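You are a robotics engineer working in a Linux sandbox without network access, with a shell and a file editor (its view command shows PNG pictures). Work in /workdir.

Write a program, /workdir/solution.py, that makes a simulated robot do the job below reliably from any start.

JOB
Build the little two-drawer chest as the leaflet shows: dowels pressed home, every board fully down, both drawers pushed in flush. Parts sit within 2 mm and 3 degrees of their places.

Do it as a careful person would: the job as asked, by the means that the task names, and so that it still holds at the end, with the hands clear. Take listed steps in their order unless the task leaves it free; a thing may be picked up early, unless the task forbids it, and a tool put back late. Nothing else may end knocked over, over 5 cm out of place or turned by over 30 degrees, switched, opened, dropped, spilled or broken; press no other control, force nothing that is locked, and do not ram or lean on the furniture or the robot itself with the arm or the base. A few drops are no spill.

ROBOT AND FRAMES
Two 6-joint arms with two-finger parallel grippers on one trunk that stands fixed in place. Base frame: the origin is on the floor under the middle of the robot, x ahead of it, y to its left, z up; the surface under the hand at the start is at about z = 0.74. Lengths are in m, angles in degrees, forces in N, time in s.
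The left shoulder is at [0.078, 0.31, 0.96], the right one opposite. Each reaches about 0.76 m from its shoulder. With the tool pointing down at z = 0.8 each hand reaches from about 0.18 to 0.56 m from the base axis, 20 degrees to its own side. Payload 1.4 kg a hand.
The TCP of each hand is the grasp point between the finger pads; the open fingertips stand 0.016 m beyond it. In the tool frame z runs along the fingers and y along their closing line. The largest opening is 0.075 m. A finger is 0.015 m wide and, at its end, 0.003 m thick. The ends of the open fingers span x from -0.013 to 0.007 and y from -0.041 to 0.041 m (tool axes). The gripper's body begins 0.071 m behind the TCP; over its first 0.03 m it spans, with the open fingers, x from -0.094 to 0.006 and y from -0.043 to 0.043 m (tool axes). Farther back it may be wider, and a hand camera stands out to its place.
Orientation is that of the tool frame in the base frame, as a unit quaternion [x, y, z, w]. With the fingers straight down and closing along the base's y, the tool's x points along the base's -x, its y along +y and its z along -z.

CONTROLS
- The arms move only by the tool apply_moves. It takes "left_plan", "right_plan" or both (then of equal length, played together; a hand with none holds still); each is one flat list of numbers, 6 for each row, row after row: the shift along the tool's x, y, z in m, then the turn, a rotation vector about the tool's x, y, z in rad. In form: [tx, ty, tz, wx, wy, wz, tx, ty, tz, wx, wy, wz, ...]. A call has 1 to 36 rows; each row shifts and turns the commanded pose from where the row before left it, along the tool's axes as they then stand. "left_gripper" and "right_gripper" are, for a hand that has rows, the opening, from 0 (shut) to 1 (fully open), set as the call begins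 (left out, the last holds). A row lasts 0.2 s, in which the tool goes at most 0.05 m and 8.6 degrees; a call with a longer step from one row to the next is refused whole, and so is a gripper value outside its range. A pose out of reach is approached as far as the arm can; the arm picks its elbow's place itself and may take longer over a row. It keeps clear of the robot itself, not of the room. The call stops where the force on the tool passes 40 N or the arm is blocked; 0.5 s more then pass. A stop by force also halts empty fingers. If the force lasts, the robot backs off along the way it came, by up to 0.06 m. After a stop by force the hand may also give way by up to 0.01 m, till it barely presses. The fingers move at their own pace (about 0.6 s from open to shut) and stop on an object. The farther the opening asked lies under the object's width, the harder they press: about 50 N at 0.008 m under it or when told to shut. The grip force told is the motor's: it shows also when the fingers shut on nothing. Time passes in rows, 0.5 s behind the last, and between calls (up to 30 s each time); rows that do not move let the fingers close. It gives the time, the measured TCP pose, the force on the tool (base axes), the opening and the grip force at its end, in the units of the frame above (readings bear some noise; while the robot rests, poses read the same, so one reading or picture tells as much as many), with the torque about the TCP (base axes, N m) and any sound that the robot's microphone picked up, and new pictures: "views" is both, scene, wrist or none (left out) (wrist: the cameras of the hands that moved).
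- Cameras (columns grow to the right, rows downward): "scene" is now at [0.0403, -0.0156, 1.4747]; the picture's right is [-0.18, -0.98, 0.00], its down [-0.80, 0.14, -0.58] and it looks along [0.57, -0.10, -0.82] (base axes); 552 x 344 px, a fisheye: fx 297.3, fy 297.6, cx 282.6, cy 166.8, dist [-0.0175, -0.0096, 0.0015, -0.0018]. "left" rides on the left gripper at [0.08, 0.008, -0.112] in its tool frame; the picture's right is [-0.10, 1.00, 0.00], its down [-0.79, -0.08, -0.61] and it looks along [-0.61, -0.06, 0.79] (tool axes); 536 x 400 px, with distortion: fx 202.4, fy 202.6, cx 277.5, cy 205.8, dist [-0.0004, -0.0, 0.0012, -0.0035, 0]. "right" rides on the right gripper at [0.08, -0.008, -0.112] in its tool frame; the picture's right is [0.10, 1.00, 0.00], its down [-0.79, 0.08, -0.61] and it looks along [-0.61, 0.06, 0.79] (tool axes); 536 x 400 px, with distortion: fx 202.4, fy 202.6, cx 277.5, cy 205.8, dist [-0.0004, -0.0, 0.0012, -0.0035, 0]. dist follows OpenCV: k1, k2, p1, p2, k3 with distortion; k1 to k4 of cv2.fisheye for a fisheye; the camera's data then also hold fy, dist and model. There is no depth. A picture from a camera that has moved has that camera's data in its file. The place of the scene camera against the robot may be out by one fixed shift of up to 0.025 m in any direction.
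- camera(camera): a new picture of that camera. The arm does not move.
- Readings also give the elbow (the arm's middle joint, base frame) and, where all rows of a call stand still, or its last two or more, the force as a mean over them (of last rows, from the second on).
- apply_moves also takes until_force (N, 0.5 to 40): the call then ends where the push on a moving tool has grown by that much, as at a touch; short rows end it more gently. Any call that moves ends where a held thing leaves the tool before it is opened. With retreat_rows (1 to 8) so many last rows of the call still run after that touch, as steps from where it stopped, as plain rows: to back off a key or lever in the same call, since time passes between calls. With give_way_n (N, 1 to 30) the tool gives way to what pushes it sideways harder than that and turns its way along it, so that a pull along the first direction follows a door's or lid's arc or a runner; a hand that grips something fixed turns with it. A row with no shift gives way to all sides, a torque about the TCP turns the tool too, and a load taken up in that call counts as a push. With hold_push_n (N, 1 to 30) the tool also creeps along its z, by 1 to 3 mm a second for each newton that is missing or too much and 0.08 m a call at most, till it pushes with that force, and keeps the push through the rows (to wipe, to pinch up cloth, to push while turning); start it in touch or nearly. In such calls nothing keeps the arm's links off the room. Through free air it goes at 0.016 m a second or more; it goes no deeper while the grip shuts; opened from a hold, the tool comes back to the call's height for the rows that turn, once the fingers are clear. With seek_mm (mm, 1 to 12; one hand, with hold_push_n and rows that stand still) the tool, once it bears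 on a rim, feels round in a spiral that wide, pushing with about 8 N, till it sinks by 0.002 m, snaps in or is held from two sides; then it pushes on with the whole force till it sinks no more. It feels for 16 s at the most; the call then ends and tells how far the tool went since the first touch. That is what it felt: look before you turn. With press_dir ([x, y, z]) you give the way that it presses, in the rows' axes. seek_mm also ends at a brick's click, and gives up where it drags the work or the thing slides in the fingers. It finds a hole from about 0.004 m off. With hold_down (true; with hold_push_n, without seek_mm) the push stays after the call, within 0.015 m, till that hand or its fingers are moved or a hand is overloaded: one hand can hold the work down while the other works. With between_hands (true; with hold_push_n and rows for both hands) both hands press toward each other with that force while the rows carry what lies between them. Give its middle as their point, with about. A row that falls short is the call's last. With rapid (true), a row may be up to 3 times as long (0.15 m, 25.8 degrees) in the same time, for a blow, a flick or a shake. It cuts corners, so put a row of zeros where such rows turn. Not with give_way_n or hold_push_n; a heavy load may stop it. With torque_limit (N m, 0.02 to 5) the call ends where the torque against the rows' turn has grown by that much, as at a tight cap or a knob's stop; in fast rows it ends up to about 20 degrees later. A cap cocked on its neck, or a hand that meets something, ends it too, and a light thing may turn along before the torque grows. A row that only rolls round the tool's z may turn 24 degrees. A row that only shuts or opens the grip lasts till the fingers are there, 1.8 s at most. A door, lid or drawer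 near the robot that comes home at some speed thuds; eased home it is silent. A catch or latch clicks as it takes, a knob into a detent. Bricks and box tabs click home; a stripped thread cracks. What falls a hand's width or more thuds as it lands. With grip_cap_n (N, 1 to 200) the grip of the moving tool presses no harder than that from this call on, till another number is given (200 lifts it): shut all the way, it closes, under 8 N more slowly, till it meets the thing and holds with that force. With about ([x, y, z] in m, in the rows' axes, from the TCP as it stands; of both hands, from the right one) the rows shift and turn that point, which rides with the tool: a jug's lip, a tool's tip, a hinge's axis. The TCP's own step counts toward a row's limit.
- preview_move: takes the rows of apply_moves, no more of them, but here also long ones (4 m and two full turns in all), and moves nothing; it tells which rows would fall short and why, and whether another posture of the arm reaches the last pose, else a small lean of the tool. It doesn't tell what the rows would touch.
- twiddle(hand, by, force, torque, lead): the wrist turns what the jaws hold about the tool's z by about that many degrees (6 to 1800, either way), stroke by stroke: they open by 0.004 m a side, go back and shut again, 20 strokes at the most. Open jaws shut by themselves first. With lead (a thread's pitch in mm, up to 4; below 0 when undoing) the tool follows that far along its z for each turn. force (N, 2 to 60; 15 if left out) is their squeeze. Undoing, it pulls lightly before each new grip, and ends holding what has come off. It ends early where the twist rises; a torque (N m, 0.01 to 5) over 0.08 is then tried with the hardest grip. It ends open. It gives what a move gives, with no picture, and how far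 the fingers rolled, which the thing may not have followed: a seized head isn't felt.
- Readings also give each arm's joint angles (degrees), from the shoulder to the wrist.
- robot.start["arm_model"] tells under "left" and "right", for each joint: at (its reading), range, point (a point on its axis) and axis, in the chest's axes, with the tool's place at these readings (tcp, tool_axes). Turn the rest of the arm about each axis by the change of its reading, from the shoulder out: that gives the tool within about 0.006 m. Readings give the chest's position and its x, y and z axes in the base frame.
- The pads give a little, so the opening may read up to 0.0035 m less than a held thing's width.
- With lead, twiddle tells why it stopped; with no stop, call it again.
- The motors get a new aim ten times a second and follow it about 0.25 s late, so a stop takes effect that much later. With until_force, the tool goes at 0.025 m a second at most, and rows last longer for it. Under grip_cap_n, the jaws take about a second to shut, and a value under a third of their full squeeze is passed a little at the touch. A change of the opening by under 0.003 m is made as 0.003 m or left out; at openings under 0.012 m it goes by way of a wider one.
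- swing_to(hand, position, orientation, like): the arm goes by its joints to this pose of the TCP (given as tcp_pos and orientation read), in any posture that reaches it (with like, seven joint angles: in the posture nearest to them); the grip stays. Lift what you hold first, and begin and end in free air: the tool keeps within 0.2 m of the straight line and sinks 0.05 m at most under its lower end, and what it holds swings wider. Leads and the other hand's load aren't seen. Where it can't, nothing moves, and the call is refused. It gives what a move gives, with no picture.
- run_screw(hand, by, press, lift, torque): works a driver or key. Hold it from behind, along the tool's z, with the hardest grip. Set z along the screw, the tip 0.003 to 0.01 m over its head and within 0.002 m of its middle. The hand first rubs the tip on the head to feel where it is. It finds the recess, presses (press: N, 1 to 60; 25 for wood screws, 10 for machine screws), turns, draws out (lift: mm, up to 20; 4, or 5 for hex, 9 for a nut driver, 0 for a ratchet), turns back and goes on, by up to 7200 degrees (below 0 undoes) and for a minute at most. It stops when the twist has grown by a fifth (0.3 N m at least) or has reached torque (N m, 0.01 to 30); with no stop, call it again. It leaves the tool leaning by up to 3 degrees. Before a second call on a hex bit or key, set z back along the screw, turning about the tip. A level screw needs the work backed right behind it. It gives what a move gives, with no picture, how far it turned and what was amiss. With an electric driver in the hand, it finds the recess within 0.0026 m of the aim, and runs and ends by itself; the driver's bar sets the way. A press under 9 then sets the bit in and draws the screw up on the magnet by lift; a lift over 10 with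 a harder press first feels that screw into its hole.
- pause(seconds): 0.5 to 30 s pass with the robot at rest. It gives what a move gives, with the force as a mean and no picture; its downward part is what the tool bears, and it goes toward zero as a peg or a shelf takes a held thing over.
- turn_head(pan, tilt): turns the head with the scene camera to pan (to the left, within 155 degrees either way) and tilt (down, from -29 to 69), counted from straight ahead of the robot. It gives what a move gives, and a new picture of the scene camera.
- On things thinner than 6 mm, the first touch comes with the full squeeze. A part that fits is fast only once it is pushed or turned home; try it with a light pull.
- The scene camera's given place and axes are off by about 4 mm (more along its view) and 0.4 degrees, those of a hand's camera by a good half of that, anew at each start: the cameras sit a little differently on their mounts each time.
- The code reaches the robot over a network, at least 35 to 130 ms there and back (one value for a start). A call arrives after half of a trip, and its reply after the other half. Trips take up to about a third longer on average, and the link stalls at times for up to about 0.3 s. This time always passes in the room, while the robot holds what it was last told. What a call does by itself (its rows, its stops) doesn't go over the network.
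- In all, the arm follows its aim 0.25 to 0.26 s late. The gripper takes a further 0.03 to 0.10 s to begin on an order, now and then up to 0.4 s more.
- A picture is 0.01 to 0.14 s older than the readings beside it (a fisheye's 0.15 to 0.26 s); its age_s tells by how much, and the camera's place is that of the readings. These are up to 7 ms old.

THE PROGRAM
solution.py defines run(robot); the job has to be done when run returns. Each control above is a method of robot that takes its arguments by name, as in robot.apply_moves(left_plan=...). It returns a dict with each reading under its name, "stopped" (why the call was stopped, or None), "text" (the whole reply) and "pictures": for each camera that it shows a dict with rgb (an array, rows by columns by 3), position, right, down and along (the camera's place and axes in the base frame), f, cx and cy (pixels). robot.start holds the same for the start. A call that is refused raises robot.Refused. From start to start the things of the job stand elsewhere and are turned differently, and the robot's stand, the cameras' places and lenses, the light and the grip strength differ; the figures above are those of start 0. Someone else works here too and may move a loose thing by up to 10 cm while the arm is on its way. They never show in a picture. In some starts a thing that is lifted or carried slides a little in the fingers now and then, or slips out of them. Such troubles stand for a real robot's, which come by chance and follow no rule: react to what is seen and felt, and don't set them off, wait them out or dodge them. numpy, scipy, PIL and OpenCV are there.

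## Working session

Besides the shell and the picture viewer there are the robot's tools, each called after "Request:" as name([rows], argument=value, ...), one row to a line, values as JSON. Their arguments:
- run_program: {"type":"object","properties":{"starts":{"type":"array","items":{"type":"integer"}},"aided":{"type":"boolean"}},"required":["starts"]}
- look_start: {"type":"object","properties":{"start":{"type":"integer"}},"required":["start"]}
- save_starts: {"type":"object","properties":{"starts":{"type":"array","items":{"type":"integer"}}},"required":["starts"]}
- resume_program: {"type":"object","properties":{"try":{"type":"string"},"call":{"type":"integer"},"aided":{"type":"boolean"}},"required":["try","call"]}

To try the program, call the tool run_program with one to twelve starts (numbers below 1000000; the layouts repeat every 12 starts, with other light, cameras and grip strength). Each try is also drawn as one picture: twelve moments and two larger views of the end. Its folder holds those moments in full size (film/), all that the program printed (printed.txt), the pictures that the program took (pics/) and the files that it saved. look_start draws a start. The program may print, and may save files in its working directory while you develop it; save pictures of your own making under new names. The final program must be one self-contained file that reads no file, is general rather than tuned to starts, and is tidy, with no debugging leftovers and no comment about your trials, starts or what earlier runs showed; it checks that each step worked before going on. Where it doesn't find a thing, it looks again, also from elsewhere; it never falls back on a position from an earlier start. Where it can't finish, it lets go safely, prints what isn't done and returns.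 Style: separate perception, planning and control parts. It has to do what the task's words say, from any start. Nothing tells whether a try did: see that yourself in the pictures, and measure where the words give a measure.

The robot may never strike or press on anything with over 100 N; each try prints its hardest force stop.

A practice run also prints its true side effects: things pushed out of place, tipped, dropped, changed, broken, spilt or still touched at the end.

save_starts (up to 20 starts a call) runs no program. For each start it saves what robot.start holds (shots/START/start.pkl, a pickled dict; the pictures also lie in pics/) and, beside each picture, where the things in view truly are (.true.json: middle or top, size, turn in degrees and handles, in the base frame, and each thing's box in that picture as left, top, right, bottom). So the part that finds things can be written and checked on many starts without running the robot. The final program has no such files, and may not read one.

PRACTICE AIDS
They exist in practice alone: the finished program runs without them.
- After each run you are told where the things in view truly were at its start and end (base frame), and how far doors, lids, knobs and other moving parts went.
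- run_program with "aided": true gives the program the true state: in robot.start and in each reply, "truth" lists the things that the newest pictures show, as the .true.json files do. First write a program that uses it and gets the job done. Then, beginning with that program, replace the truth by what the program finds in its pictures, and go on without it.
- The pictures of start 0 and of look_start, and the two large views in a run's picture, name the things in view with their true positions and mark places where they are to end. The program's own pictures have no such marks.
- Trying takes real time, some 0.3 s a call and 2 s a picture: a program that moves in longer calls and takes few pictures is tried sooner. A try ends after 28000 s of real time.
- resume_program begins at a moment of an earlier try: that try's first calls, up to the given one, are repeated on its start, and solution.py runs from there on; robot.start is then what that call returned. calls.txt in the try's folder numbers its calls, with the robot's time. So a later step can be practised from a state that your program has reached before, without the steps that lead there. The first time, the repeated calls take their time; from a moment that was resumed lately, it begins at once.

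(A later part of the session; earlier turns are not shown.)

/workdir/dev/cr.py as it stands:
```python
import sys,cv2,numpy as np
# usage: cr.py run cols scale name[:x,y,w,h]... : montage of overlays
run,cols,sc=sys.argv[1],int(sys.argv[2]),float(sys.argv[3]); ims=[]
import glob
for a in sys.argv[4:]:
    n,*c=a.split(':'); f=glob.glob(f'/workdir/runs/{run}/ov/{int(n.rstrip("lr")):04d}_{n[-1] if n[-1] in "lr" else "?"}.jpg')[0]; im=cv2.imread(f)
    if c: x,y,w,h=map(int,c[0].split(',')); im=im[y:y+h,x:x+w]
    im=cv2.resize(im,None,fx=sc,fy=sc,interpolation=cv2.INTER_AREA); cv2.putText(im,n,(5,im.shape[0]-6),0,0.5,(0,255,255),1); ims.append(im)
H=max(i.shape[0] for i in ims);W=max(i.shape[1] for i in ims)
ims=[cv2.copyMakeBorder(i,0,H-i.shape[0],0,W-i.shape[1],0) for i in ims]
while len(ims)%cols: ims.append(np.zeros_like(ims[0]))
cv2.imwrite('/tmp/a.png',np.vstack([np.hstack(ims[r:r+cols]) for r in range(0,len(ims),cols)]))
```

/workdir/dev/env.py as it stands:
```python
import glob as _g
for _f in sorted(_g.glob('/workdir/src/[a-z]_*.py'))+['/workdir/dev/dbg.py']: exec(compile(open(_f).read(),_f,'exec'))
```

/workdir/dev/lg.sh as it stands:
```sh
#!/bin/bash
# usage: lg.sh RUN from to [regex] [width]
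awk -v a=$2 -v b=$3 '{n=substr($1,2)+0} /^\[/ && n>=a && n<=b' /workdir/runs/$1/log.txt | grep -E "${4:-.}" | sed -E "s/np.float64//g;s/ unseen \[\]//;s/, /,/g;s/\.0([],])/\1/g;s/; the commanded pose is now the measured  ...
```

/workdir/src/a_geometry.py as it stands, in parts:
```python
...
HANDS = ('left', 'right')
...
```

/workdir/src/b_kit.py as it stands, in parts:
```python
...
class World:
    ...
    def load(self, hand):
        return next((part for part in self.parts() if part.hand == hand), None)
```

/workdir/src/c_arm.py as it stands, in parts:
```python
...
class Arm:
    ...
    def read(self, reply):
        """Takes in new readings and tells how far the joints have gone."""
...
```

```bash
cd /workdir; cat src/e_calibration.py; cat dev/replay.py; cat dev/ed.py
```

```text
class Calibration:
    """Learns from the pictures where the hands truly are for given joint readings.

    A Kalman filter holds the board's pose in the base frame and, for each arm, a shift and a
    tilt of its base, joint offsets, sag, play, the camera's seat and a slowly changing rest.
    """

    BOARD = 4
    ARM = 35
    REST = np.r_[[0.15 * DEG] * 6, [0.4 * MM] * 3]
    PRIOR = np.r_[[12 * MM] * 3, [0.4 * DEG] * 2, np.array([1, 2, 2, 3, 2.5, 3.5]) * DEG, [0.7 * DEG] * 3,
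                  [0.06 * DEG] * 6, [1.5 * MM] * 3, [0.2 * DEG] * 3, REST]
    PLAY = np.array([-0.03, -0.09, 0, -0.05, -0.1, -0.13]) * DEG
    NOISE = spread(0.15, 0.15, 0.15, 0.05, 0.05, 0.05)

    def __init__(self, seats):
        self.seat = seats
        self.fingers = {hand: inverse(seats[hand]) for hand in HANDS}
        self.state = np.zeros(self.BOARD + 2 * self.ARM)
        self.cov = np.diag(np.square(np.r_[np.zeros(self.BOARD), self.PRIOR, self.PRIOR]))

    def span(self, hand):
        first = self.BOARD + self.ARM * HANDS.index(hand)
        return slice(first, first + self.ARM)

    def board(self, state=None):
        """The board's pose in the base frame."""
        state = self.state if state is None else state
        return pose(state[:3], rot_z(state[3]))

    def set_board(self, T, shift, turn):
        self.state[:self.BOARD] = *T[:3, 3], heading(T)
        self.doubt_board(shift, turn, lift=shift / 2)

    def doubt_board(self, shift, turn, lift=0.0):
        self.cov[:self.BOARD, :self.BOARD] += np.diag(np.square([shift, shift, lift, turn]))

    def terms(self, hand, state):
        """Board frame from the arm's own frame, and the camera's seat on the tool."""
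        a = state[self.span(hand)]
        base = pose(SHOULDER[hand] + a[:3] + a[32:], rot_about([a[3], a[4], 0])) @ pose(-SHOULDER[hand])
        return inverse(self.board(state)) @ base, self.seat[hand] @ step_pose(a[20:26])

    def offsets(self, hand, q, sense, state):
        a = state[self.span(hand)]
        upper, fore, tool = np.sin([q[..., 1], q[..., 1] + q[..., 2] - FOREARM_BEND, q[..., 1:4].sum(axis=-1)])
        sag = np.stack([0 * upper, a[11] * (upper + fore), a[12] * fore, a[13] * tool, 0 * upper, 0 * upper], axis=-1)
        return a[5:11] + sag + (self.PLAY + a[14:20]) * sense + a[26:32]

    def camera(self, hand, q, sense, state=None):
        state = self.state if state is None else state
        frame, seat = self.terms(hand, state)
        true = q + self.offsets(hand, q, sense, state)
        return frame @ (forward(true, hand) if true.ndim == 1 else np.array([forward(t, hand) for t in true])) @ seat

    def tool(self, hand, q, sense=0.0):
        """True pose of the fingers in the board frame, at one or many sets of readings."""
        return self.camera(hand, q, sense) @ self.fingers[hand]

    def joints(self, hand, tools, sense=0.0):
        """The readings at which the fingers are at one or many poses of the board frame."""
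        frame, seat = self.terms(hand, self.state)
        true = backward(inverse(frame) @ tools @ inverse(seat @ self.fingers[hand]), hand)
        return true - self.offsets(hand, true - self.state[self.span(hand)][5:11], sense, self.state)

    def travelled(self, hand, angle):
        """The unexplained rest of the error fades and is renewed as the joints travel."""
        rest = np.arange(len(self.state))[self.span(hand)][26:]
        keep = np.exp(-0.04 - angle / (25 * DEG))
        self.state[rest] *= keep
        self.cov[rest] *= keep
        self.cov[:, rest] *= keep
        self.cov[rest, rest] += (1 - keep ** 2) * self.REST ** 2

    def expect(self, hand, q, sense):
        """The camera's pose, its covariance, and how it depends on the state."""
        T = self.camera(hand, q, sense)
        H = np.zeros((6, len(self.state)))
        back = inverse(T)
        for i in np.r_[:self.BOARD, self.span(hand)]:
            state = self.state.copy()
            state[i] += 1e-6
            D = back @ self.camera(hand, q, sense, state)
            H[:, i] = np.array([D[0, 3], D[1, 3], D[2, 3], D[2, 1], D[0, 2], D[1, 0]]) / 1e-6
        return T, H @ self.cov @ H.T + self.NOISE, H

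    def learn(self, hand, q, sense, picture):
        """Takes in a camera pose that was fitted with the expected one as its prior."""
        T, S, H = self.expect(hand, q, sense)
        gain = self.cov @ H.T @ np.linalg.inv(S)
        self.state += gain @ step_between(T, picture.pose)
        self.state += gain @ step_between(self.camera(hand, q, sense), picture.pose) * (np.trace(S[3:, 3:]) > DEG ** 2)
        values, vectors = np.linalg.eigh(S - picture.cov)
        self.cov -= gain @ (vectors * np.maximum(values, 0)) @ vectors.T @ gain.T
        self.cov = (self.cov + self.cov.T) / 2
# usage: python3 dev/replay.py run [hookfile] : repeats a run from its log with its own solution.py; keeps the pictures in /tmp/pics_run.pkl
import sys,os,pickle
RUN=sys.argv[1]; SRC=os.environ.get('SRC') or f'/workdir/runs/{RUN}/solution.py'
exec(compile(open(SRC if os.path.exists(SRC) else '/workdir/solution.py').read(),'solution.py','exec'))
os.chdir('/workdir'); R=Replay(RUN); R.Refused=type('Refused',(Exception,),{}); os.makedirs('/tmp/rp',exist_ok=True)
_w=with_rgb
def with_rgb(run,i,r):
    r=dict(r); r['pictures']={c:dict(p,rgb=cv2.imread('/workdir/'+p['file'])[...,::-1]) for c,p in r.get('pictures',{}).items()}; return r
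os.chdir('/tmp/rp'); os.system('rm -f log.txt'); SHOTS=[]
def grab(rig,r,*h):
    for p in r[0]: SHOTS.append(dict(n=P.n,hand=p.hand,pose=p.pose,data=R.L[R.i][2]['pictures'][p.hand],parts=[(q.name,q.pose,q.hand) for q in rig.world.parts()],hands=[(k,rig.arms[k].width,rig.tool(k)) for k in HANDS],room=rig.world.room.pose,truth=R.L[R.i][2].get('truth'),board=true_board(),fingers=rig.cal.fingers[p.hand]))
wrap(Rig,'look',grab); keep=lambda *a:None
if len(sys.argv)>2: exec(open('/workdir/'+sys.argv[2]).read())
run(R); pickle.dump(SHOTS,open(f'/tmp/pics_{RUN}.pkl','wb'))
def sub(f,a,b):
    f='/workdir/'+f; s=open(f).read(); assert a in s,(f,a); open(f,'w').write(s.replace(a,b,1))
def cut(f,a,b,new):
    f='/workdir/'+f; s=open(f).read(); i=s.index(a); j=s.index(b,i) if b else len(s); open(f,'w').write(s[:i]+new+s[j:])
import glob as _g
for _f in _g.glob('/workdir/src/[a-z]_*.py'): globals()[_f.split('/')[-1][0].upper()]='src/'+_f.split('/')[-1]
```

```bash
cd /workdir; dev/lg.sh 027_start78 640 9999 '==|press|TROUBLE|lower|hover|vantage|shove|stray' 230 | head -60
```

```text
641 hover left side ([-1,127.1,38],[-0,0.2,-0.2]) ([85.5,131.1,80],1,0) q [-27,51,58,58,-6,-24]
642 lower left side 11.0 stays -0.6 ([-0.3,127.7,26.8],[0.1,0,-0.2]) [-2,2,-2]
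643 press l (12,) False [1,0,12] [80.4,133,70.4] [([86.6,133.4,15.3],[0.1,-0.2,0.7])]
648 vantage l left side 0.6 [59.8,209.6,210.7]
648 vantage r left side 0.7 [96.2,-14.4,195.8]
651 == misfit left side -0.7 ([0.2,127.5,16.2],[0.3,-0.1,0.6]) ([86.4,133.1,59],1,0) chest ([88.1,5.1,0.5],[0,-0.2,0.6]) ([87.9,5.1,8],1,0)
651 == join left side ([0.2,127.5,16.2],[0.3,-0.1,0.6]) ([86.4,133.1,59],1,0) ([88.1,5.1,0.5],[0,-0.2,0.6]) ([87.9,5.1,8],1,0)
674 == slid [370,-47.9] [376,-49.8] ([377,-47,749],[0,0,-3])
674 == take back ([0,323,-0.1],[-0.1,-0.1,-0]) ([-0.9,322.4,37],90,0) left -1.8 [-65.8,0,70.7] [ 0.21  0.   -0.98]
683 == pass_on back right -3.2 [72.8,-0,67.3] [-0.64  0.   -0.77]
699 vantage l back 0.8 [-60,174.2,189.2]
712 hover back ([62.1,-0.5,96.4],[-0.1,-0.1,-90]) ([149.9,5.9,133],1,0) q [13,45,60,63,-38,-63]
713 lower back -4.0 stays 4.4 ([59.9,5,91.7],[0.8,1.3,-89.9]) [4,0,8]
714 shove [-18,-0.2,-0.1] [([143.7,13.7,94.3],[3.9,-0.5,-88.9])]
716 lower back 62.0 stays 10.2 ([58.9,7.2,88.6],[2,1,-89.8]) [-5,0,2]
719 TROUBLE the back has not found its grooves
719 == recover
724 vantage l back 0.9 [100.8,206.7,215.1]
742 hover back ([62.2,-1,95.2],[-0.5,-0.1,-90.1]) ([149.9,5.9,132],1,1) q [13,45,60,64,-38,-64]
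743 lower back -4.0 stays 4.2 ([59.8,1.1,91.5],[-0.2,0.6,-89.9]) [2,1,2]
744 shove [-18,-0.2,-0.1] [([134.6,10.5,93],[1.7,-0.2,-88.4])]
746 lower back 62.0 stays 13.1 ([49.6,9.3,91.5],[1.2,2.7,-89.7]) [-5,-1,7]
749 TROUBLE the back has not found its grooves
749 == recover
755 vantage l back 0.9 [55.9,260.7,177.4]
765 hover back ([61.9,-0.8,94.7],[-0.1,-0.4,-90]) ([149.8,6.9,132],1,1) q [13,45,61,63,-38,-63]
766 lower back -4.0 stays 5.0 ([63.9,2.8,92.4],[0.6,0.3,-89.9]) [3,1,7]
767 shove [-18,-0.2,-0.1] [([145.6,11.5,94.1],[3.3,-0.9,-88.8])]
769 lower back 62.0 stays 9.4 ([58.1,7.1,87.8],[1.8,0.6,-89.4]) [-5,-1,2]
772 TROUBLE the back has not found its grooves
772 == recover
777 vantage l back 0.8 [-34.8,112.7,205.9]
782 hover back ([62.5,-0.4,96.6],[-0.1,-0,-90.2]) ([149.8,6.9,134],1,0) q [13,45,60,63,-38,-64]
783 lower back -4.0 stays 4.0 ([60.4,4.1,91.4],[0.6,1.2,-89.9]) [2,1,6]
784 shove [-18,-0.2,-0.1] [([143.3,13.1,93.5],[3.5,-0.7,-88.6])]
786 lower back 62.0 stays 10.8 ([58.2,7.7,89.2],[2.2,0.8,-89.4]) [-6,0,2]
789 TROUBLE the back has not found its grooves
789 == recover
794 vantage l back 0.9 [-10,194.5,128.7]
804 hover back ([62.3,-0.6,95.7],[-0.1,-0.1,-89.9]) ([149.9,5.9,132],1,0) q [13,45,60,63,-38,-64]
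805 lower back -4.0 stays 3.8 ([60.7,0.3,91.4],[0.4,-0,-89.9]) [3,0,5]
806 shove [-18,-0.2,-0.1] [([140.9,9.3,93.2],[2.8,-1.4,-88.6])]
808 lower back 62.0 stays 13.8 ([54.5,9.7,92.4],[1.6,1.6,-89.7]) [-5,-2,5]
811 TROUBLE the back has not found its grooves
811 == recover
817 vantage l back 1.0 [-36.3,176.9,201.3]
823 hover back ([62.3,-0,95.9],[-0.1,0.1,-90]) ([149.8,6.9,132],1,0) q [12,45,60,63,-39,-64]
824 lower back -4.0 stays 4.7 ([61.7,1.5,92.2],[0.6,0.4,-90]) [4,2,4]
825 shove [-18,-0.2,-0.1] [([140.6,8.4,93.2],[2.8,-1.1,-88.6])]
827 lower back 62.0 stays 13.1 ([54.1,8.7,91.7],[1.9,1.6,-90]) [-5,-2,7]
830 TROUBLE the back has not found its grooves
830 == recover
835 vantage l back 1.0 [36.5,298,142.4]
848 hover back ([62.5,-0.7,94.8],[-0.5,-0.6,-89.9]) ([151,4.9,128],1,3) q [12,44,63,61,-40,-64]
849 lower back -4.0 stays 4.4 ([61.1,1,92],[0.4,0.4,-89.9]) [5,0,3]
850 shove [-18,-0.2,-0.1] [([141,7.9,94.2],[2.7,-1.2,-89])]
852 lower back 62.0 stays 3.2 ([55.3,0.7,81.8],[0.1,-0.5,-89.6]) [-2,1,0]
854 lower back 45.0 stays -0.7 ([56.4,-0.7,60.9],[-0.1,-0,-90.1]) [-5,1,0]
855 lower back 25.0 stays 2.1 ([56,-0.2,43.6],[0,0.3,-90]) [-1,1,2]
856 lower back 8.0 stays 1.1 ([56.6,-0.4,25.6],[0.3,0.1,-90]) [-1,0,2]
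```

```bash
cd /workdir; dev/lg.sh 027_start82 829 9999 '==|TROUBLE|next_stop|fingers|!' 230 | head -50
```

```text
829 == join drawer ([-68,63.7,17.1],[0.1,-0.2,0.4]) ([67.8,64.4,53],0,0) ([85.7,-0,0.3],[0,-0,-0.4]) ([86.1,0,8],0,0)
829 next_stop [497.3,-48.1] [497.3,-48.1] [(-0.0),(-0.9)]
829 next_stop [497.3,-48.1] [497.3,-48.1] [(-0.0),(-0.9)]
837 fingers l 0.0 28.4 tip [-39.3,185,7.3]
844 fingers r 0.0 29.9 tip [-52.3,-178.2,2.7]
846   ! {'stopped': 'row 9 (right hand): the force on the tool passed its limit at 42 N (the readings are from after the stop)'}
846 TROUBLE row 9 (right hand): the force on the tool passed its limit at 42 N (the readings are from after the stop)
850 fingers l 39.0 39.2 tip [-41.7,185.5,7.8]
851 fingers r 41.0 41.0 tip [-55.5,-179,1.4]
855 == recover
857 next_stop [497.3,-48.1] [497.3,-48.1] [(-0.0),(-0.9)]
857 next_stop [497.3,-48.1] [497.3,-48.1] [(-0.0),(-0.9)]
864 fingers l 0.0 28.4 tip [-40.6,185.1,7.1]
870 fingers r 0.0 29.9 tip [-54.7,-178.2,2.3]
872   ! {'stopped': 'row 5 (right hand): the force on the tool passed its limit at 42 N (the readings are from after the stop)'}
872 TROUBLE row 5 (right hand): the force on the tool passed its limit at 42 N (the readings are from after the stop)
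876 fingers l 39.0 39.6 tip [-42.2,185.7,8.1]
877 fingers r 41.0 40.7 tip [-57.8,-178.3,1.3]
881 == recover
883 next_stop [497.3,-48.1] [497.3,-48.1] [(-0.0),(-0.6)]
883 next_stop [497.3,-48.1] [497.3,-48.1] [(-0.0),(-0.6)]
890 fingers l 0.0 28.4 tip [-41.6,184.7,7.8]
896 fingers r 0.0 29.9 tip [-54.5,-178.1,2.4]
898   ! {'stopped': 'row 9 (right hand): the force on the tool passed its limit at 45 N (the readings are from after the stop)'}
898 TROUBLE row 9 (right hand): the force on the tool passed its limit at 45 N (the readings are from after the stop)
902 fingers l 39.0 39.6 tip [-44.4,185.5,8.3]
903 fingers r 41.0 40.7 tip [-57.7,-178.9,1.3]
907 == recover
909 next_stop [497.3,-48.1] [497.3,-48.1] [(-0.0),(-0.6)]
909 next_stop [497.3,-48.1] [497.3,-48.1] [(-0.0),(-0.6)]
915 fingers l 0.0 28.4 tip [-41.3,185.4,8]
921 fingers r 0.0 29.9 tip [-54.4,-178,2.7]
923   ! {'stopped': 'row 7 (right hand): the force on the tool passed its limit at 40 N (the readings are from after the stop)'}
923 TROUBLE row 7 (right hand): the force on the tool passed its limit at 40 N (the readings are from after the stop)
927 fingers l 39.0 39.6 tip [-43.8,186.1,9.1]
928 fingers r 41.0 40.7 tip [-57.2,-177.6,1.8]
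```

```bash
cd /workdir; dev/lg.sh 027_start78 856 1000 '==|press|TROUBLE|lower|hover|vantage|shove|stray|look' 230 | head -34; python3 - <<'E'
exec(open('dev/env.py').read())
for run,a,b in (('027_start82',843,849),('027_start82',869,873),('027_start76',1100,1118)):
  L=pickle.load(open(f'runs/{run}/log.pkl','rb')); print(run)
  for i in range(a,b):
    n,k,r=L[i]
    print(i,n,[(a[0],len(b)//6) for a,b in k.items() if 'plan' in a],*[(np.round(r[h+'_tcp_pos'],3).tolist(),r[h+'_wrist_force']) for h in HANDS],[(t['centre'],t['yaw'],t['tilt']) for t in r.get('truth',[]) if 'work board' in t['name']])
E
```

```text
856 lower back 8.0 stays 1.1 ([56.6,-0.4,25.6],[0.3,0.1,-90]) [-1,0,2]
857 press r (8,) False [0,-2,9] [144.7,-54.8,71.3] [([144.3,7.2,17.4],[1.1,0.2,-89.3])]
862 look r [(143,152),(134,141)]
862 vantage l back 1.4 [197.9,164.8,145.5]
862 vantage r back 1.7 [-74.6,21.3,149.7]
865   stray back (34,20) [11,3.7,6.3] 4.0
865 look l [(218,235)]
865 == misfit back inf ([68.1,3.5,23.7],[3.2,-3.3,-90.2]) ([144.9,5.6,54],1,0) chest ([87.5,5.6,0.3],[-0.1,-0.2,0.8]) ([87.8,5.6,8],1,0)
865 vantage l back 1.3 [48.7,94.2,181.9]
865 vantage r back 1.4 [-46.3,64,173.5]
867 look l [(151,164)]
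867 == misfit back inf ([67.1,1.9,16.8],[5.3,-5.4,-90.2]) ([144.9,5.6,54],1,0) chest ([87.6,5.7,0.3],[-0.1,-0.2,0.7]) ([87.8,5.6,8],1,0)
867 vantage l back 1.6 [255.7,239.9,156.5]
867 vantage r back 1.8 [-60.9,-70.5,194.9]
869 look l [(157,176)]
869 == misfit back inf ([66.2,1.6,17.7],[4.2,-4.1,-90.1]) ([144.9,5.6,54],1,0) chest ([87.5,5.8,0.3],[-0,-0.2,0.8]) ([87.8,5.6,8],1,0)
869 TROUBLE the back is not fully down
027_start82
843 swing_to [] ([0.35, 0.122, 0.775], [-4.1, 0.4, -0.3]) ([0.325, -0.227, 0.766], [-0.5, 0.9, 2.1]) [([0.385, -0.051, 0.757], -92.0, 0)]
844 apply_moves [('l', 2), ('r', 2)] ([0.35, 0.122, 0.775], [-5.3, 0.7, 0.2]) ([0.325, -0.227, 0.766], [0.2, 0.8, 0.9]) [([0.385, -0.051, 0.757], -92.0, 0)]
845 apply_moves [('l', 1)] ([0.35, 0.121, 0.775], [-2.7, 0.4, 0.4]) ([0.325, -0.227, 0.766], [0.1, 1.0, 0.4]) [([0.385, -0.051, 0.757], -92.0, 0)]
846 apply_moves [('r', 1)] ([0.351, 0.121, 0.775], [-1.8, -0.1, 0.1]) ([0.325, -0.227, 0.766], [0.1, -0.4, 0.8]) [([0.385, -0.051, 0.757], -92.0, 0)]
847 apply_moves [('l', 11)] ([0.352, 0.123, 0.865], [-2.2, 0.8, -0.5]) ([0.325, -0.227, 0.766], [-0.1, 0.4, 0.5]) [([0.385, -0.051, 0.757], -92.0, 0)]
848 apply_moves [('r', 11)] ([0.351, 0.123, 0.865], [-1.6, -0.9, -0.1]) ([0.326, -0.228, 0.856], [0.1, -0.7, -2.6]) [([0.385, -0.051, 0.757], -92.0, 0)]
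027_start82
869 swing_to [] ([0.349, 0.122, 0.775], [-4.4, 0.7, 0.3]) ([0.323, -0.227, 0.766], [-1.2, 2.0, 2.7]) [([0.386, -0.051, 0.757], -92.0, 0)]
870 apply_moves [('l', 2), ('r', 2)] ([0.349, 0.122, 0.775], [-1.6, -1.0, 1.4]) ([0.323, -0.227, 0.766], [-0.3, 1.5, 0.9]) [([0.386, -0.051, 0.757], -92.0, 0)]
871 apply_moves [('l', 1)] ([0.35, 0.122, 0.775], [0.0, -1.6, 0.2]) ([0.323, -0.227, 0.766], [-0.7, 1.5, 1.0]) [([0.386, -0.051, 0.757], -92.0, 0)]
872 apply_moves [('r', 1)] ([0.35, 0.122, 0.775], [0.9, -1.5, -0.4]) ([0.323, -0.227, 0.766], [-0.4, -0.2, 0.7]) [([0.386, -0.051, 0.757], -92.0, 0)]
027_start76
1100 apply_moves [('r', 8)] ([0.356, 0.384, 0.773], [-0.5, 0.4, 4.9]) ([0.341, 0.019, 0.784], [-0.9, -0.7, 1.9]) [([0.398, 0.198, 0.757], -90.0, 0)]
1101 apply_moves [('r', 3)] ([0.356, 0.384, 0.773], [0.2, 0.4, 5.6]) ([0.341, 0.022, 0.782], [-2.3, -2.8, 0.6]) [([0.398, 0.198, 0.757], -90.0, 0)]
1102 apply_moves [('r', 1)] ([0.356, 0.384, 0.773], [1.1, 0.7, 5.9]) ([0.341, 0.022, 0.782], [-2.2, -2.1, 1.3]) [([0.398, 0.198, 0.757], -90.0, 0)]
1103 apply_moves [('r', 5)] ([0.356, 0.384, 0.773], [0.2, 0.5, 5.2]) ([0.343, 0.023, 0.772], [-0.5, -0.4, 2.1]) [([0.398, 0.198, 0.757], -90.0, 0)]
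1104 apply_moves [('r', 1)] ([0.356, 0.384, 0.773], [-0.6, 0.3, 5.5]) ([0.342, 0.022, 0.772], [-1.8, -2.7, 4.1]) [([0.398, 0.198, 0.757], -90.0, 0)]
1105 apply_moves [('l', 13), ('r', 13)] ([0.376, 0.382, 0.774], [-10.2, 2.4, -0.9]) ([0.361, 0.018, 0.771], [-15.5, -2.2, 9.4]) [([0.41, 0.197, 0.757], -90.0, 0)]
1106 apply_moves [('l', 11), ('r', 11)] ([0.404, 0.381, 0.773], [-17.1, -0.3, 5.5]) ([0.396, 0.016, 0.77], [-20.8, -3.5, 14.9]) [([0.441, 0.196, 0.757], -89.0, 0)]
1107 apply_moves [('l', 11), ('r', 11)] ([0.448, 0.38, 0.773], [-15.6, 0.7, 8.0]) ([0.45, 0.016, 0.77], [-14.9, 0.7, 9.9]) [([0.491, 0.197, 0.757], -87.0, 0)]
1108 apply_moves [('l', 5), ('r', 5)] ([0.449, 0.38, 0.773], [-18.2, 0.6, 9.2]) ([0.45, 0.016, 0.77], [-15.3, -0.7, 5.5]) [([0.491, 0.197, 0.757], -87.0, 0)]
1109 apply_moves [('l', 5), ('r', 5)] ([0.468, 0.379, 0.774], [-5.9, 1.8, 4.2]) ([0.464, 0.017, 0.772], [-1.0, 2.4, -4.4]) [([0.509, 0.196, 0.757], -88.0, 0)]
1110 apply_moves [('l', 8), ('r', 8)] ([0.466, 0.38, 0.774], [-2.7, 2.5, -1.4]) ([0.463, 0.018, 0.772], [-4.2, -3.2, -5.7]) [([0.51, 0.196, 0.757], -88.0, 0)]
1111 apply_moves [('l', 1)] ([0.469, 0.378, 0.776], [-3.0, -0.3, -0.2]) ([0.463, 0.018, 0.772], [-4.9, -3.3, -6.5]) [([0.51, 0.196, 0.757], -88.0, 0)]
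1112 apply_moves [('r', 1)] ([0.469, 0.378, 0.776], [-2.2, -0.6, 0.7]) ([0.467, 0.02, 0.775], [-1.4, -0.5, -1.3]) [([0.51, 0.196, 0.757], -88.0, 0)]
1113 apply_moves [('l', 11)] ([0.467, 0.377, 0.865], [-0.2, 0.5, -1.5]) ([0.467, 0.02, 0.775], [0.2, -0.4, -0.3]) [([0.51, 0.196, 0.757], -88.0, 0)]
1114 apply_moves [('r', 11)] ([0.467, 0.377, 0.866], [0.1, 0.0, -2.0]) ([0.47, 0.02, 0.865], [0.7, 1.7, -1.7]) [([0.51, 0.196, 0.757], -88.0, 0)]
1115 apply_moves [('l', 1)] ([0.467, 0.377, 0.866], [0.8, -0.4, -1.0]) ([0.47, 0.02, 0.865], [1.9, 0.9, -2.0]) [([0.51, 0.196, 0.757], -88.0, 0)]
1116 apply_moves [('r', 1)] ([0.467, 0.377, 0.866], [0.2, 0.3, -1.0]) ([0.47, 0.02, 0.865], [1.6, 1.1, -1.1]) [([0.51, 0.196, 0.757], -88.0, 0)]
1117 apply_moves [('l', 14)] ([0.28, 0.529, 0.97], [2.5, 2.0, 1.0]) ([0.47, 0.02, 0.865], [1.9, 1.1, -0.6]) [([0.51, 0.196, 0.757], -88.0, 0)]
```

```bash
cd /workdir; python3 - <<'E'
exec(open('dev/env.py').read())
for run,a,b in (('027_start82',838,843),('027_start82',865,869),('027_start82',38,56),('027_start78',664,674)):
  L=pickle.load(open(f'runs/{run}/log.pkl','rb')); print(run)
  for i in range(a,b):
    n,k,r=L[i]
    if 'left_plan' in k and 'right_plan' in k: print(i,n,[(a[0],len(b)//6) for a,b in k.items() if 'plan' in a],*[(np.round(r[h+'_tcp_pos'],3).tolist(),r[h+'_wrist_force'],r[h+'_ft_torque']) for h in HANDS],[(t['centre'],t['yaw'],t['tilt']) for t in r.get('truth',[]) if 'work board' in t['name']])
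E
python3 dev/cr.py 027_start78 2 0.65 862l 865 867 869
```

```text
027_start82
840 apply_moves [('l', 13), ('r', 13)] ([0.354, 0.123, 0.775], [-15.5, -1.2, 1.4], [0.24, -0.12, -0.22]) ([0.328, -0.228, 0.765], [-16.0, 5.3, 24.5], [-0.76, -0.16, -0.17]) [([0.385, -0.051, 0.757], -92.0, 0)]
841 apply_moves [('l', 13), ('r', 13)] ([0.352, 0.122, 0.775], [1.0, -3.2, 2.4], [0.39, 0.16, -0.24]) ([0.326, -0.228, 0.765], [-0.8, 2.7, 6.1], [-0.75, 0.07, 0.0]) [([0.385, -0.051, 0.757], -92.0, 0)]
027_start82
866 apply_moves [('l', 13), ('r', 13)] ([0.354, 0.124, 0.775], [-10.8, -3.4, -1.5], [0.41, 0.01, -0.26]) ([0.326, -0.228, 0.764], [-15.0, 3.5, 30.3], [-0.64, -0.08, -0.26]) [([0.385, -0.051, 0.757], -92.0, 0)]
867 apply_moves [('l', 13), ('r', 13)] ([0.351, 0.122, 0.775], [-1.6, -1.7, 0.7], [0.34, 0.1, -0.15]) ([0.324, -0.227, 0.765], [-1.3, 3.8, 5.0], [-0.95, 0.23, 0.03]) [([0.386, -0.051, 0.757], -92.0, 0)]
027_start82
41 apply_moves [('l', 14), ('r', 14)] ([0.378, 0.267, 0.783], [8.1, -1.6, 0.7], [0.01, 0.1, 0.08]) ([0.468, -0.224, 0.769], [11.3, 1.3, -5.6], [-0.14, 0.26, 0.27]) [([0.469, -0.049, 0.757], -89.0, 0)]
42 apply_moves [('l', 12), ('r', 12)] ([0.338, 0.27, 0.782], [7.8, -0.8, 0.6], [-0.02, 0.11, 0.03]) ([0.422, -0.225, 0.77], [10.4, -0.3, -8.2], [-0.11, -0.11, 0.32]) [([0.425, -0.049, 0.757], -90.0, 0)]
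43 apply_moves [('l', 6), ('r', 6)] ([0.328, 0.268, 0.782], [7.1, -0.7, 0.5], [-0.09, -0.04, 0.0]) ([0.408, -0.226, 0.77], [10.7, 2.4, -10.6], [-0.15, -0.15, 0.28]) [([0.413, -0.049, 0.757], -90.0, 0)]
44 apply_moves [('l', 6), ('r', 6)] ([0.331, 0.268, 0.783], [-1.3, 0.4, -0.1], [-0.04, 0.05, -0.02]) ([0.411, -0.226, 0.769], [-2.3, 0.6, -4.4], [-0.06, 0.13, 0.04]) [([0.412, -0.049, 0.757], -90.0, 0)]
027_start78
665 apply_moves [('l', 13), ('r', 13)] ([0.354, 0.182, 0.772], [9.9, 0.8, 0.1], [-0.03, 0.16, -0.36]) ([0.367, -0.222, 0.764], [10.6, -1.5, -3.1], [0.27, 0.29, -0.01]) [([0.386, -0.046, 0.757], -93.0, 0)]
666 apply_moves [('l', 7), ('r', 7)] ([0.342, 0.181, 0.772], [3.9, 1.2, 2.1], [-0.27, -0.32, -0.34]) ([0.36, -0.223, 0.764], [6.0, -1.9, -5.0], [0.05, -0.21, -0.1]) [([0.377, -0.047, 0.757], -93.0, 0)]
667 apply_moves [('l', 5), ('r', 5)] ([0.342, 0.182, 0.771], [5.5, 0.7, 3.3], [-0.09, -0.31, -0.49]) ([0.36, -0.222, 0.763], [3.2, -0.5, 4.6], [0.11, 0.19, -0.2]) [([0.377, -0.047, 0.757], -93.0, 0)]
668 apply_moves [('l', 7), ('r', 7)] ([0.346, 0.182, 0.772], [3.6, 0.3, 2.7], [-0.18, 0.02, -0.07]) ([0.362, -0.223, 0.764], [0.7, -2.2, -3.9], [0.24, -0.28, 0.02]) [([0.377, -0.047, 0.757], -93.0, 0)]
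```

View /tmp/a.png

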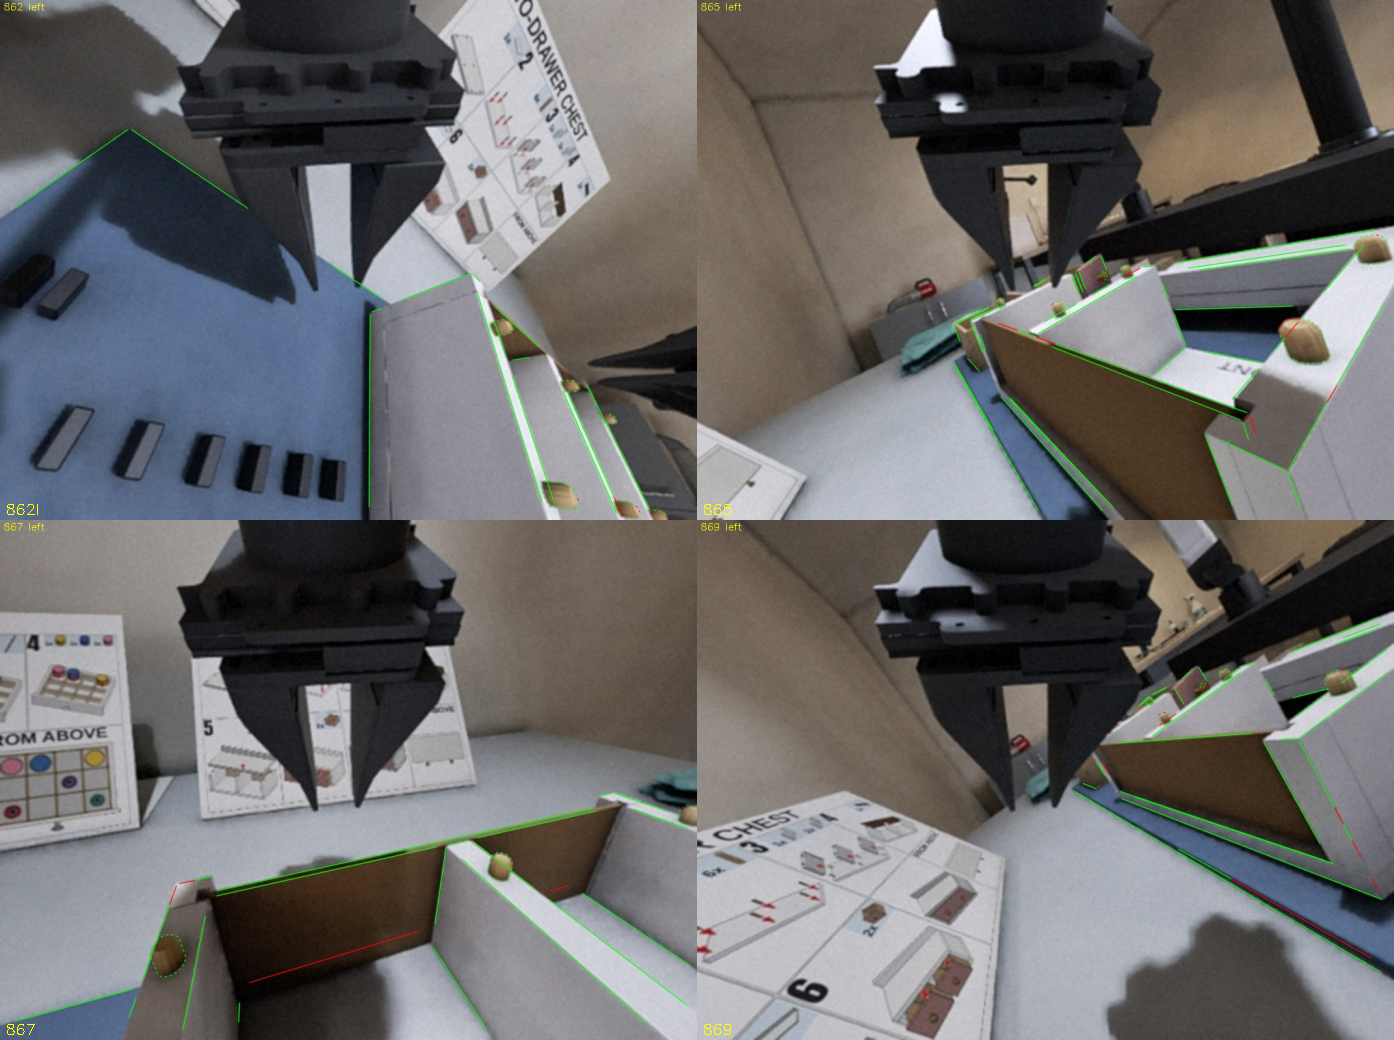

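```bash
cd /workdir; for r in $(ls runs | grep -E '^02[0-7]'); do n=$(grep -c 'back' runs/$r/log.txt 2>/dev/null); [ "$(grep -c 'hover back' runs/$r/log.txt)" -gt 0 ] && [ $r != 027_start78 ] && { echo "## $r"; dev/lg.sh $r 0 9999 'hover back|lower back|shove|TROUBLE the back|misfit back|join back' 150 | head -14; }; done 2>/dev/null
```

```text
## 025_start63
588 hover back ([145.9,0.7,97.6],[0.2,0,-89.8]) ([147,0.9,136],(0.0),0)
590 shove [-18,0,0] [([140.2,-3.1,90.1],[0.9,-3.3,-90.8])]
## 025_start65
741 hover back ([149.9,-0.4,96.3],[0.5,-0.2,-90]) ([150,2.4,132],(2.0),0)
743 shove [-18,0,0] [([141,-3.8,90.6],[1.4,-3.5,-90.7])]
747 TROUBLE the back has not found its grooves
763 hover back ([144.6,0.2,96.5],[-0.3,0.3,-89.9]) ([143.9,3.1,132],(2.0),1)
765 shove [-18,0,0] [([138.8,0.1,91.1],[1.2,-2.3,-89.7])]
821 TROUBLE the back does not go fully down
860 TROUBLE the back does not go fully down
899 TROUBLE the back does not go fully down
937 TROUBLE the back does not go fully down
976 TROUBLE the back does not go fully down
## 027_start76
785 hover back ([62.2,0.4,95],[0.1,0.3,-90]) ([148,1,131],1,0) q [-6,50,51,71,41,81]
786 lower back -4.0 stays 3.3 ([61.2,0.5,90.6],[-0.3,0,-89.9]) [5,1,6]
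787 shove [-18,-0,-0.1] [([140,-1,89.3],[1.4,-2.3,-90])]
789 lower back 62.0 stays 0.5 ([56.1,-0.6,78.8],[0.2,-0.3,-90]) [-5,1,-2]
791 lower back 45.0 stays -0.5 ([57.1,0.4,60.7],[-0.1,0.4,-89.9]) [-3,0,0]
792 lower back 25.0 stays -1.9 ([56.6,0.3,39.4],[-0.4,0.4,-90.1]) [0,-1,1]
793 lower back 8.0 stays -6.7 ([56.7,-0.1,17.5],[-0.2,-0,-90.1]) [4,1,3]
802 == misfit back 0.2 ([57.1,0,17.2],[-0.2,0.2,-89.9]) ([143,0,54],0,0) chest ([86.2,-0.8,0.4],[0.1,-0.3,-0]) ([86,0,8],0,0)
802 == join back ([57.1,0,17.2],[-0.2,0.2,-89.9]) ([143,0,54],0,0) ([86.2,-0.8,0.4],[0.1,-0.3,-0]) ([86,0,8],0,0)
## 027_start82
589 hover back ([61.2,-0.1,95],[-0.2,0.2,-90.1]) ([147.1,1.1,131],0,0) q [15,47,56,63,-38,-65]
590 lower back -4.0 stays 4.3 ([60.6,-0.1,91.8],[-0.1,0.4,-90.2]) [5,1,6]
591 shove [-18,0.1,-0.1] [([139.5,2.1,91.9],[2.6,-0.7,-90.2])]
593 lower back 62.0 stays 3.1 ([55.7,1.2,81.7],[0.4,-0.1,-89.9]) [0,-1,0]
595 lower back 45.0 stays -1.6 ([57.1,-0.4,60],[-0.6,-0.2,-90]) [0,0,1]
596 lower back 25.0 stays -2.4 ([56.8,-1.4,39.2],[-0.4,-0,-90.1]) [1,0,0]
597 lower back 8.0 stays -3.3 ([56.2,0.2,21.3],[0,0.3,-90.1]) [2,1,1]
608 == misfit back 0.6 ([57.1,-0.2,17],[0.3,-0.7,-90.5]) ([142,2,54],0,0) chest ([85.7,-0.3,0.3],[-0,-0.2,-0.1]) ([85,1,8],0,0)
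608 == join back ([57.1,-0.2,17],[0.3,-0.7,-90.5]) ([142,2,54],0,0) ([85.7,-0.3,0.3],[-0,-0.2,-0.1]) ([85,1,8],0,0)
```

```bash
cd /workdir; for k in 76 82; do echo "## $k"; dev/lg.sh 027_start$k 440 9999 '== (take|misfit|join|push|pull|set_down|pass)|TROUBLE|stray' 200 | sed -n '/take partition/,$p' | cut -c1-185 | head -60; done
```

```text
## 76
634 == take partition ([-0.3,184.8,0.1],[-0,-0.2,0]) ([-8.8,184.2,42],0,0) left -0.2 [-9.3,0,70.7] [ 0.21  0.   -0.98]
646   stray back (30,17) [0.5,1.7,0.3] 0.5
663 == misfit partition -0.4 ([-0,-0.3,16.4],[0.1,-0.1,-0.3]) ([79,-0.4,59],1,0) chest ([85.7,0,0.5],[0.1,-0,0.1]) ([86,0.5,8],0,0)
663 == join partition ([-0,-0.3,16.4],[0.1,-0.1,-0.3]) ([79,-0.4,59],1,0) ([85.7,0,0.5],[0.1,-0,0.1]) ([86,0.5,8],0,0)
663 == take right side ([-0.3,232.1,0.3],[0,-0.2,-0]) ([-2,232.1,42],1,0) left -0.2 [-9.3,0,70.7] [ 0.21  0.   -0.98]
702 == misfit right side 0.3 ([0.2,-127.6,17.2],[0.2,0,0.2]) ([86.8,-127.5,59],1,0) chest ([86.1,0,0.3],[0.1,-0.2,-0.1]) ([86,0.5,8],0,0)
702 == join right side ([0.2,-127.6,17.2],[0.2,0,0.2]) ([86.8,-127.5,59],1,0) ([86.1,0,0.3],[0.1,-0.2,-0.1]) ([86,0.5,8],0,0)
702 == take left side ([-0.3,279.3,0.5],[-0,-0.2,0]) ([-3.1,278.1,42],0,0) left -0.2 [-9.3,0,70.7] [ 0.21  0.   -0.98]
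727 == misfit left side -0.2 ([0.6,127.2,16.4],[0.2,0.3,-0.2]) ([84.2,127.5,59],0,0) chest ([85.8,-0.5,0.2],[0.1,-0.3,0]) ([86,0.5,8],0,0)
727 == join left side ([0.6,127.2,16.4],[0.2,0.3,-0.2]) ([84.2,127.5,59],0,0) ([85.8,-0.5,0.2],[0.1,-0.3,0]) ([86,0.5,8],0,0)
756 == take back ([0.2,323.3,-0],[-0.1,0.2,-0]) ([-2,322,37],90,0) left -3.2 [27.2,0,67.3] [ 0.64  0.   -0.77]
802 == misfit back 0.2 ([57.1,0,17.2],[-0.2,0.2,-89.9]) ([143,0,54],0,0) chest ([86.2,-0.8,0.4],[0.1,-0.3,-0]) ([86,0,8],0,0)
802 == join back ([57.1,0,17.2],[-0.2,0.2,-89.9]) ([143,0,54],0,0) ([86.2,-0.8,0.4],[0.1,-0.3,-0]) ([86,0,8],0,0)
802 == take top ([-99.6,-0.3,25],[-0,-0.1,-0.1]) ([-100,-1,45],0,0) left -1.7 [61.5,6.5,34.6] [-0.   -0.41 -0.91]
831 == misfit top 0.4 ([-0.2,-0.3,92.2],[-0,-0.2,-0.1]) ([85,-1,113],0,0) chest ([86.3,-0.6,0.4],[-0,-0.4,-0.2]) ([86,0,8],0,0)
833 == misfit top 0.2 ([-0.3,-0.4,92.2],[0,0,-0]) ([85,-1,113],0,0) chest ([86.1,-0.5,0.4],[0,-0.4,-0.1]) ([86,0,8],0,0)
833 == join top ([-0.3,-0.4,92.2],[0,0,-0]) ([85,-1,113],0,0) ([86.1,-0.5,0.4],[0,-0.4,-0.1]) ([86,0,8],0,0)
833 == take drawer ([-177.6,-320.5,0.3],[-0.2,-0,13.2]) ([-127,-311,36],13,0) left -0.5 [4,0,71] [ 0.  0. -1.]
862 TROUBLE the drawer has caught on its way in
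881 TROUBLE the drawer has caught on its way in
904 TROUBLE the drawer has caught on its way in
912   stray drawer (162,92) [0.5,0.8,5.9] 0.5
919 TROUBLE the drawer has caught on its way in
941 TROUBLE the drawer has caught on its way in
972 == push [36.3,35.6] ([-103.4,-62.3,17.2],[-0.1,-0,-0.4]) ([32,-63,53],0,0) ([86,0,8],0,0)
986 == join drawer ([-68.2,-64,16.9],[0.1,0.1,0.8]) ([67,-64,53],2,0) ([85.8,-0.9,0.6],[0,-0.4,0]) ([86,0,8],0,0)
986 == take drawer ([49.3,-330.1,0.4],[-0.1,-0.1,105.8]) ([39,-283,36],106,0) right -0.2 [56.7,52.6,60.7] [ 0.21  0.   -0.98]
999 == set_down drawer ([-117.5,-246.4,0],[0,0,-60])
1007 == take drawer ([-118,-246.8,-0.1],[-0.1,-0.1,-60.7]) ([-91,-292,36],-60,0) left -0.2 [4,3.3,70.7] [ 0.   -0.21 -0.98]
1040 TROUBLE the drawer has caught on its way in
1069 == push [32,31.8] ([-99.7,63.4,17],[-0.1,0.3,-0.1]) ([35,63,53],0,0) ([86,0,8],0,0)
1079 == push [1.4,2.1] ([-69.2,63.7,17.7],[0,-0,0.4]) ([66,63,53],2,0) ([86,0,8],0,0)
1087 == join drawer ([-67.6,62.9,16.5],[-0.1,-0.2,-0.3]) ([68,63,53],1,0) ([86.1,-0.2,0.6],[0,-0.6,0.1]) ([86,0,8],0,0)
## 82
```

```bash
cd /workdir; dev/lg.sh 027_start76 850 975 'hover|glide|TROUBLE|vantage' 150 | head -50; echo; dev/lg.sh 027_start82 640 830 '== (take|push|pull|set_down|join)|hover|glide|TROUBLE' 170 | head -40
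```

```text
852 vantage r drawer 1.2 [21.3,-339.5,177.8]
860 hover drawer ([-194.8,-63.4,27.9],[0.1,1.8,-0.5]) ([-58,-65,62],0,1) q [-42,17,115,47,3,49]
861 glide drawer ([-98.6,-63,28.4],[0.4,3.4,-1.1]) [-7,3,2]
862 glide drawer ([-99.7,-66.6,26.4],[-0.4,-0,-0.3]) [2,-1,-2]
862 TROUBLE the drawer has caught on its way in
868 vantage r drawer 1.5 [-75.1,-312,254.5]
879 hover drawer ([-193.8,-64.7,27.8],[-0.2,2.1,0.1]) ([-57,-66,62],1,2) q [-41,18,115,48,3,49]
880 glide drawer ([-99.3,-63.1,27.8],[0.3,3.1,1.2]) [-6,0,3]
881 glide drawer ([-101.8,-63.6,26.6],[0.5,0.4,-0.8]) [4,-2,-2]
881 TROUBLE the drawer has caught on its way in
887 vantage r drawer inf False
902 hover drawer ([-195.1,-64.4,27.8],[-0.1,2,0]) ([-58,-66,62],1,2) q [-42,17,115,48,3,48]
903 glide drawer ([-99,-61.2,27.7],[0.5,3.3,1.1]) [-6,-1,4]
904 glide drawer ([-104.4,-62.8,27.9],[0.6,0.7,-0.6]) [4,-2,-2]
904 TROUBLE the drawer has caught on its way in
910 vantage r drawer 1.2 [-55.7,-265,231.9]
917 hover drawer ([-194.1,-63.6,28],[-0.1,2.1,-0.1]) ([-57,-64,63],0,2) q [-41,17,115,48,3,49]
918 glide drawer ([-98.7,-61.3,28.5],[0.3,2.9,0.6]) [-7,0,1]
919 glide drawer ([-103.1,-63.2,27],[0.4,1,-0.9]) [3,-2,-2]
919 TROUBLE the drawer has caught on its way in
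925 vantage r drawer 1.2 [-71.1,-283.3,215.9]
939 hover drawer ([-194.4,-64.1,27.8],[-0.1,1.7,0.2]) ([-57,-64,62],1,1) q [-42,17,117,46,2,48]
940 glide drawer ([-100.8,-61.5,28.8],[0.5,3.3,1.5]) [-7,0,5]
941 glide drawer ([-103.9,-63.7,26.8],[0.3,0.6,-0.6]) [2,-2,-2]
941 TROUBLE the drawer has caught on its way in
947 vantage r drawer 2.4 [-29.6,-359.4,114.8]
959 hover drawer ([-195.4,-64.5,27.9],[-0.1,2,0]) ([-59,-65,62],0,2) q [-41,17,115,48,3,49]
960 glide drawer ([-90.9,-64.2,28],[0.1,1.7,0.5]) [-3,2,-1]
961 glide drawer ([-67.6,-62.8,26.9],[0.1,1.7,0]) [-2,2,-1]
962 glide drawer ([-42.8,-64.3,26.7],[0,1.7,0.1]) [-3,1,-1]
963 glide drawer ([-38.2,-63.5,18.5],[0,0.6,-0.3]) [0,0,3]
964 glide drawer ([-17.8,-62.1,17.8],[0.5,0.4,-0.3]) [-4,1,2]
968 vantage l drawer 0.7 [-94.4,-144.6,195.2]
968 vantage r drawer 0.7 [-58,-168.8,221.4]

646 == join top ([0.4,0.2,92.1],[0.2,-0.3,0]) ([86,1,112],0,0) ([85.9,0.1,0.4],[-0.1,-0.2,-0.5]) ([86.1,0,8],0,0)
646 == take drawer ([-122.3,-258.2,-0],[-0,-0.1,-67.5]) ([-100.4,-304.7,36],-67,0) right -0.7 [4,12.5,71] [ 0.  0. -1.]
675 hover drawer ([-195.3,-63.6,28],[-0.2,2,-0]) ([-56.8,-64,66],0,2) q [47,19,112,49,-2,-38]
676 glide drawer ([-101.3,-66.7,28.7],[-0.5,3.9,-0.8]) [-6,0,0]
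677 glide drawer ([-103.5,-63.9,27],[0.2,1.1,1]) [1,2,-3]
677 TROUBLE the drawer has caught on its way in
696 hover drawer ([-195.4,-64.6,28.4],[-0.1,2.1,0.3]) ([-58.8,-64.1,68],0,2) q [47,19,112,50,-2,-38]
697 glide drawer ([-92,-63.8,27.5],[-0.5,2.1,-0.5]) [-3,-2,-1]
698 glide drawer ([-70.5,-64.3,27.8],[-0.4,2.3,-0.6]) [-4,-2,-3]
699 glide drawer ([-46.6,-64.7,26.7],[-0.3,2.2,-0.1]) [-4,-2,-2]
700 glide drawer ([-38,-64.1,17.5],[-0.3,0.6,-0]) [1,1,0]
701 glide drawer ([-16,-65.4,17.6],[-0.3,0.2,-0]) [-3,-2,-1]
709 == push [32.6,32.5] ([-100.9,-65.7,15.7],[-0.3,1,-0.1]) ([35.3,-64.8,53],0,0) ([86.1,0,8],0,0)
723 == push [-0.4,2.6] ([-68.5,-65.5,16.6],[0,-0.2,1.5]) ([66.3,-63.7,53],2,0) ([86.1,0,8],0,0)
737 == join drawer ([-67.5,-63.3,16.8],[0.1,-0.1,0.9]) ([68.3,-63.7,53],1,0) ([85.7,0.5,0.5],[0.2,-0.2,-0.1]) ([86.1,0,8],0,0)
737 == take drawer ([151,-278,2.7],[-0.7,5.4,-17.7]) ([204.3,-292,35],-17,5) right -1.0 [4,-5.5,70] [ 0.    0.34 -0.94]
764 hover drawer ([-194.9,64,28.5],[0.3,2,0.1]) ([-58.3,64,64],0,2) q [52,23,106,34,-15,-31]
765 glide drawer ([-88.7,64,27.6],[0.2,1.9,-0.4]) [-4,-3,-1]
766 glide drawer ([-67.1,64.5,27.8],[-0,1.8,-0.1]) [-3,-3,-2]
767 glide drawer ([-44.1,65,27.3],[-0,1.9,-0.1]) [-3,-3,-1]
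768 glide drawer ([-35.9,64.8,18.6],[0.1,0.8,-0.1]) [0,0,0]
769 glide drawer ([-15,62.9,17.1],[-0.4,0.1,0.3]) [-2,0,0]
772 TROUBLE right hand out of reach,approached as far as the arm can
776 TROUBLE right hand out of reach,approached as far as the arm can
778 TROUBLE right hand out of reach,approached as far as the arm can
782 TROUBLE right hand out of reach,approached as far as the arm can
784 TROUBLE right hand out of reach,approached as far as the arm can
786 TROUBLE swing_to was refused: it found no way there; nothing moved
788 TROUBLE right hand out of reach,approached as far as the arm can
789 TROUBLE swing_to was refused: it found no way there; nothing moved
790 TROUBLE right hand out of reach,approached as far as the arm can
792 TROUBLE swing_to was refused: it found no way there; nothing moved
794 TROUBLE right hand out of reach,approached as far as the arm can
795 TROUBLE swing_to was refused: it found no way there; nothing moved
796 TROUBLE right hand out of reach,approached as far as the arm can
798 TROUBLE swing_to was refused: it found no way there; nothing moved
800 TROUBLE right hand out of reach,approached as far as the arm can
804 == push [32.8,34] ([-100.9,61.8,16.8],[0,-0.1,0.6]) ([33.8,63.2,53],1,0) ([86.1,0,8],0,0)
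819 == push [2.3,0.9] ([-69.1,64.6,16.8],[-0,0,-0.7]) ([66.8,64.4,53],-1,0) ([86.1,0,8],0,0)
829 == join drawer ([-68,63.7,17.1],[0.1,-0.2,0.4]) ([67.8,64.4,53],0,0) ([85.7,-0,0.3],[0,-0,-0.4]) ([86.1,0,8],0,0)
```

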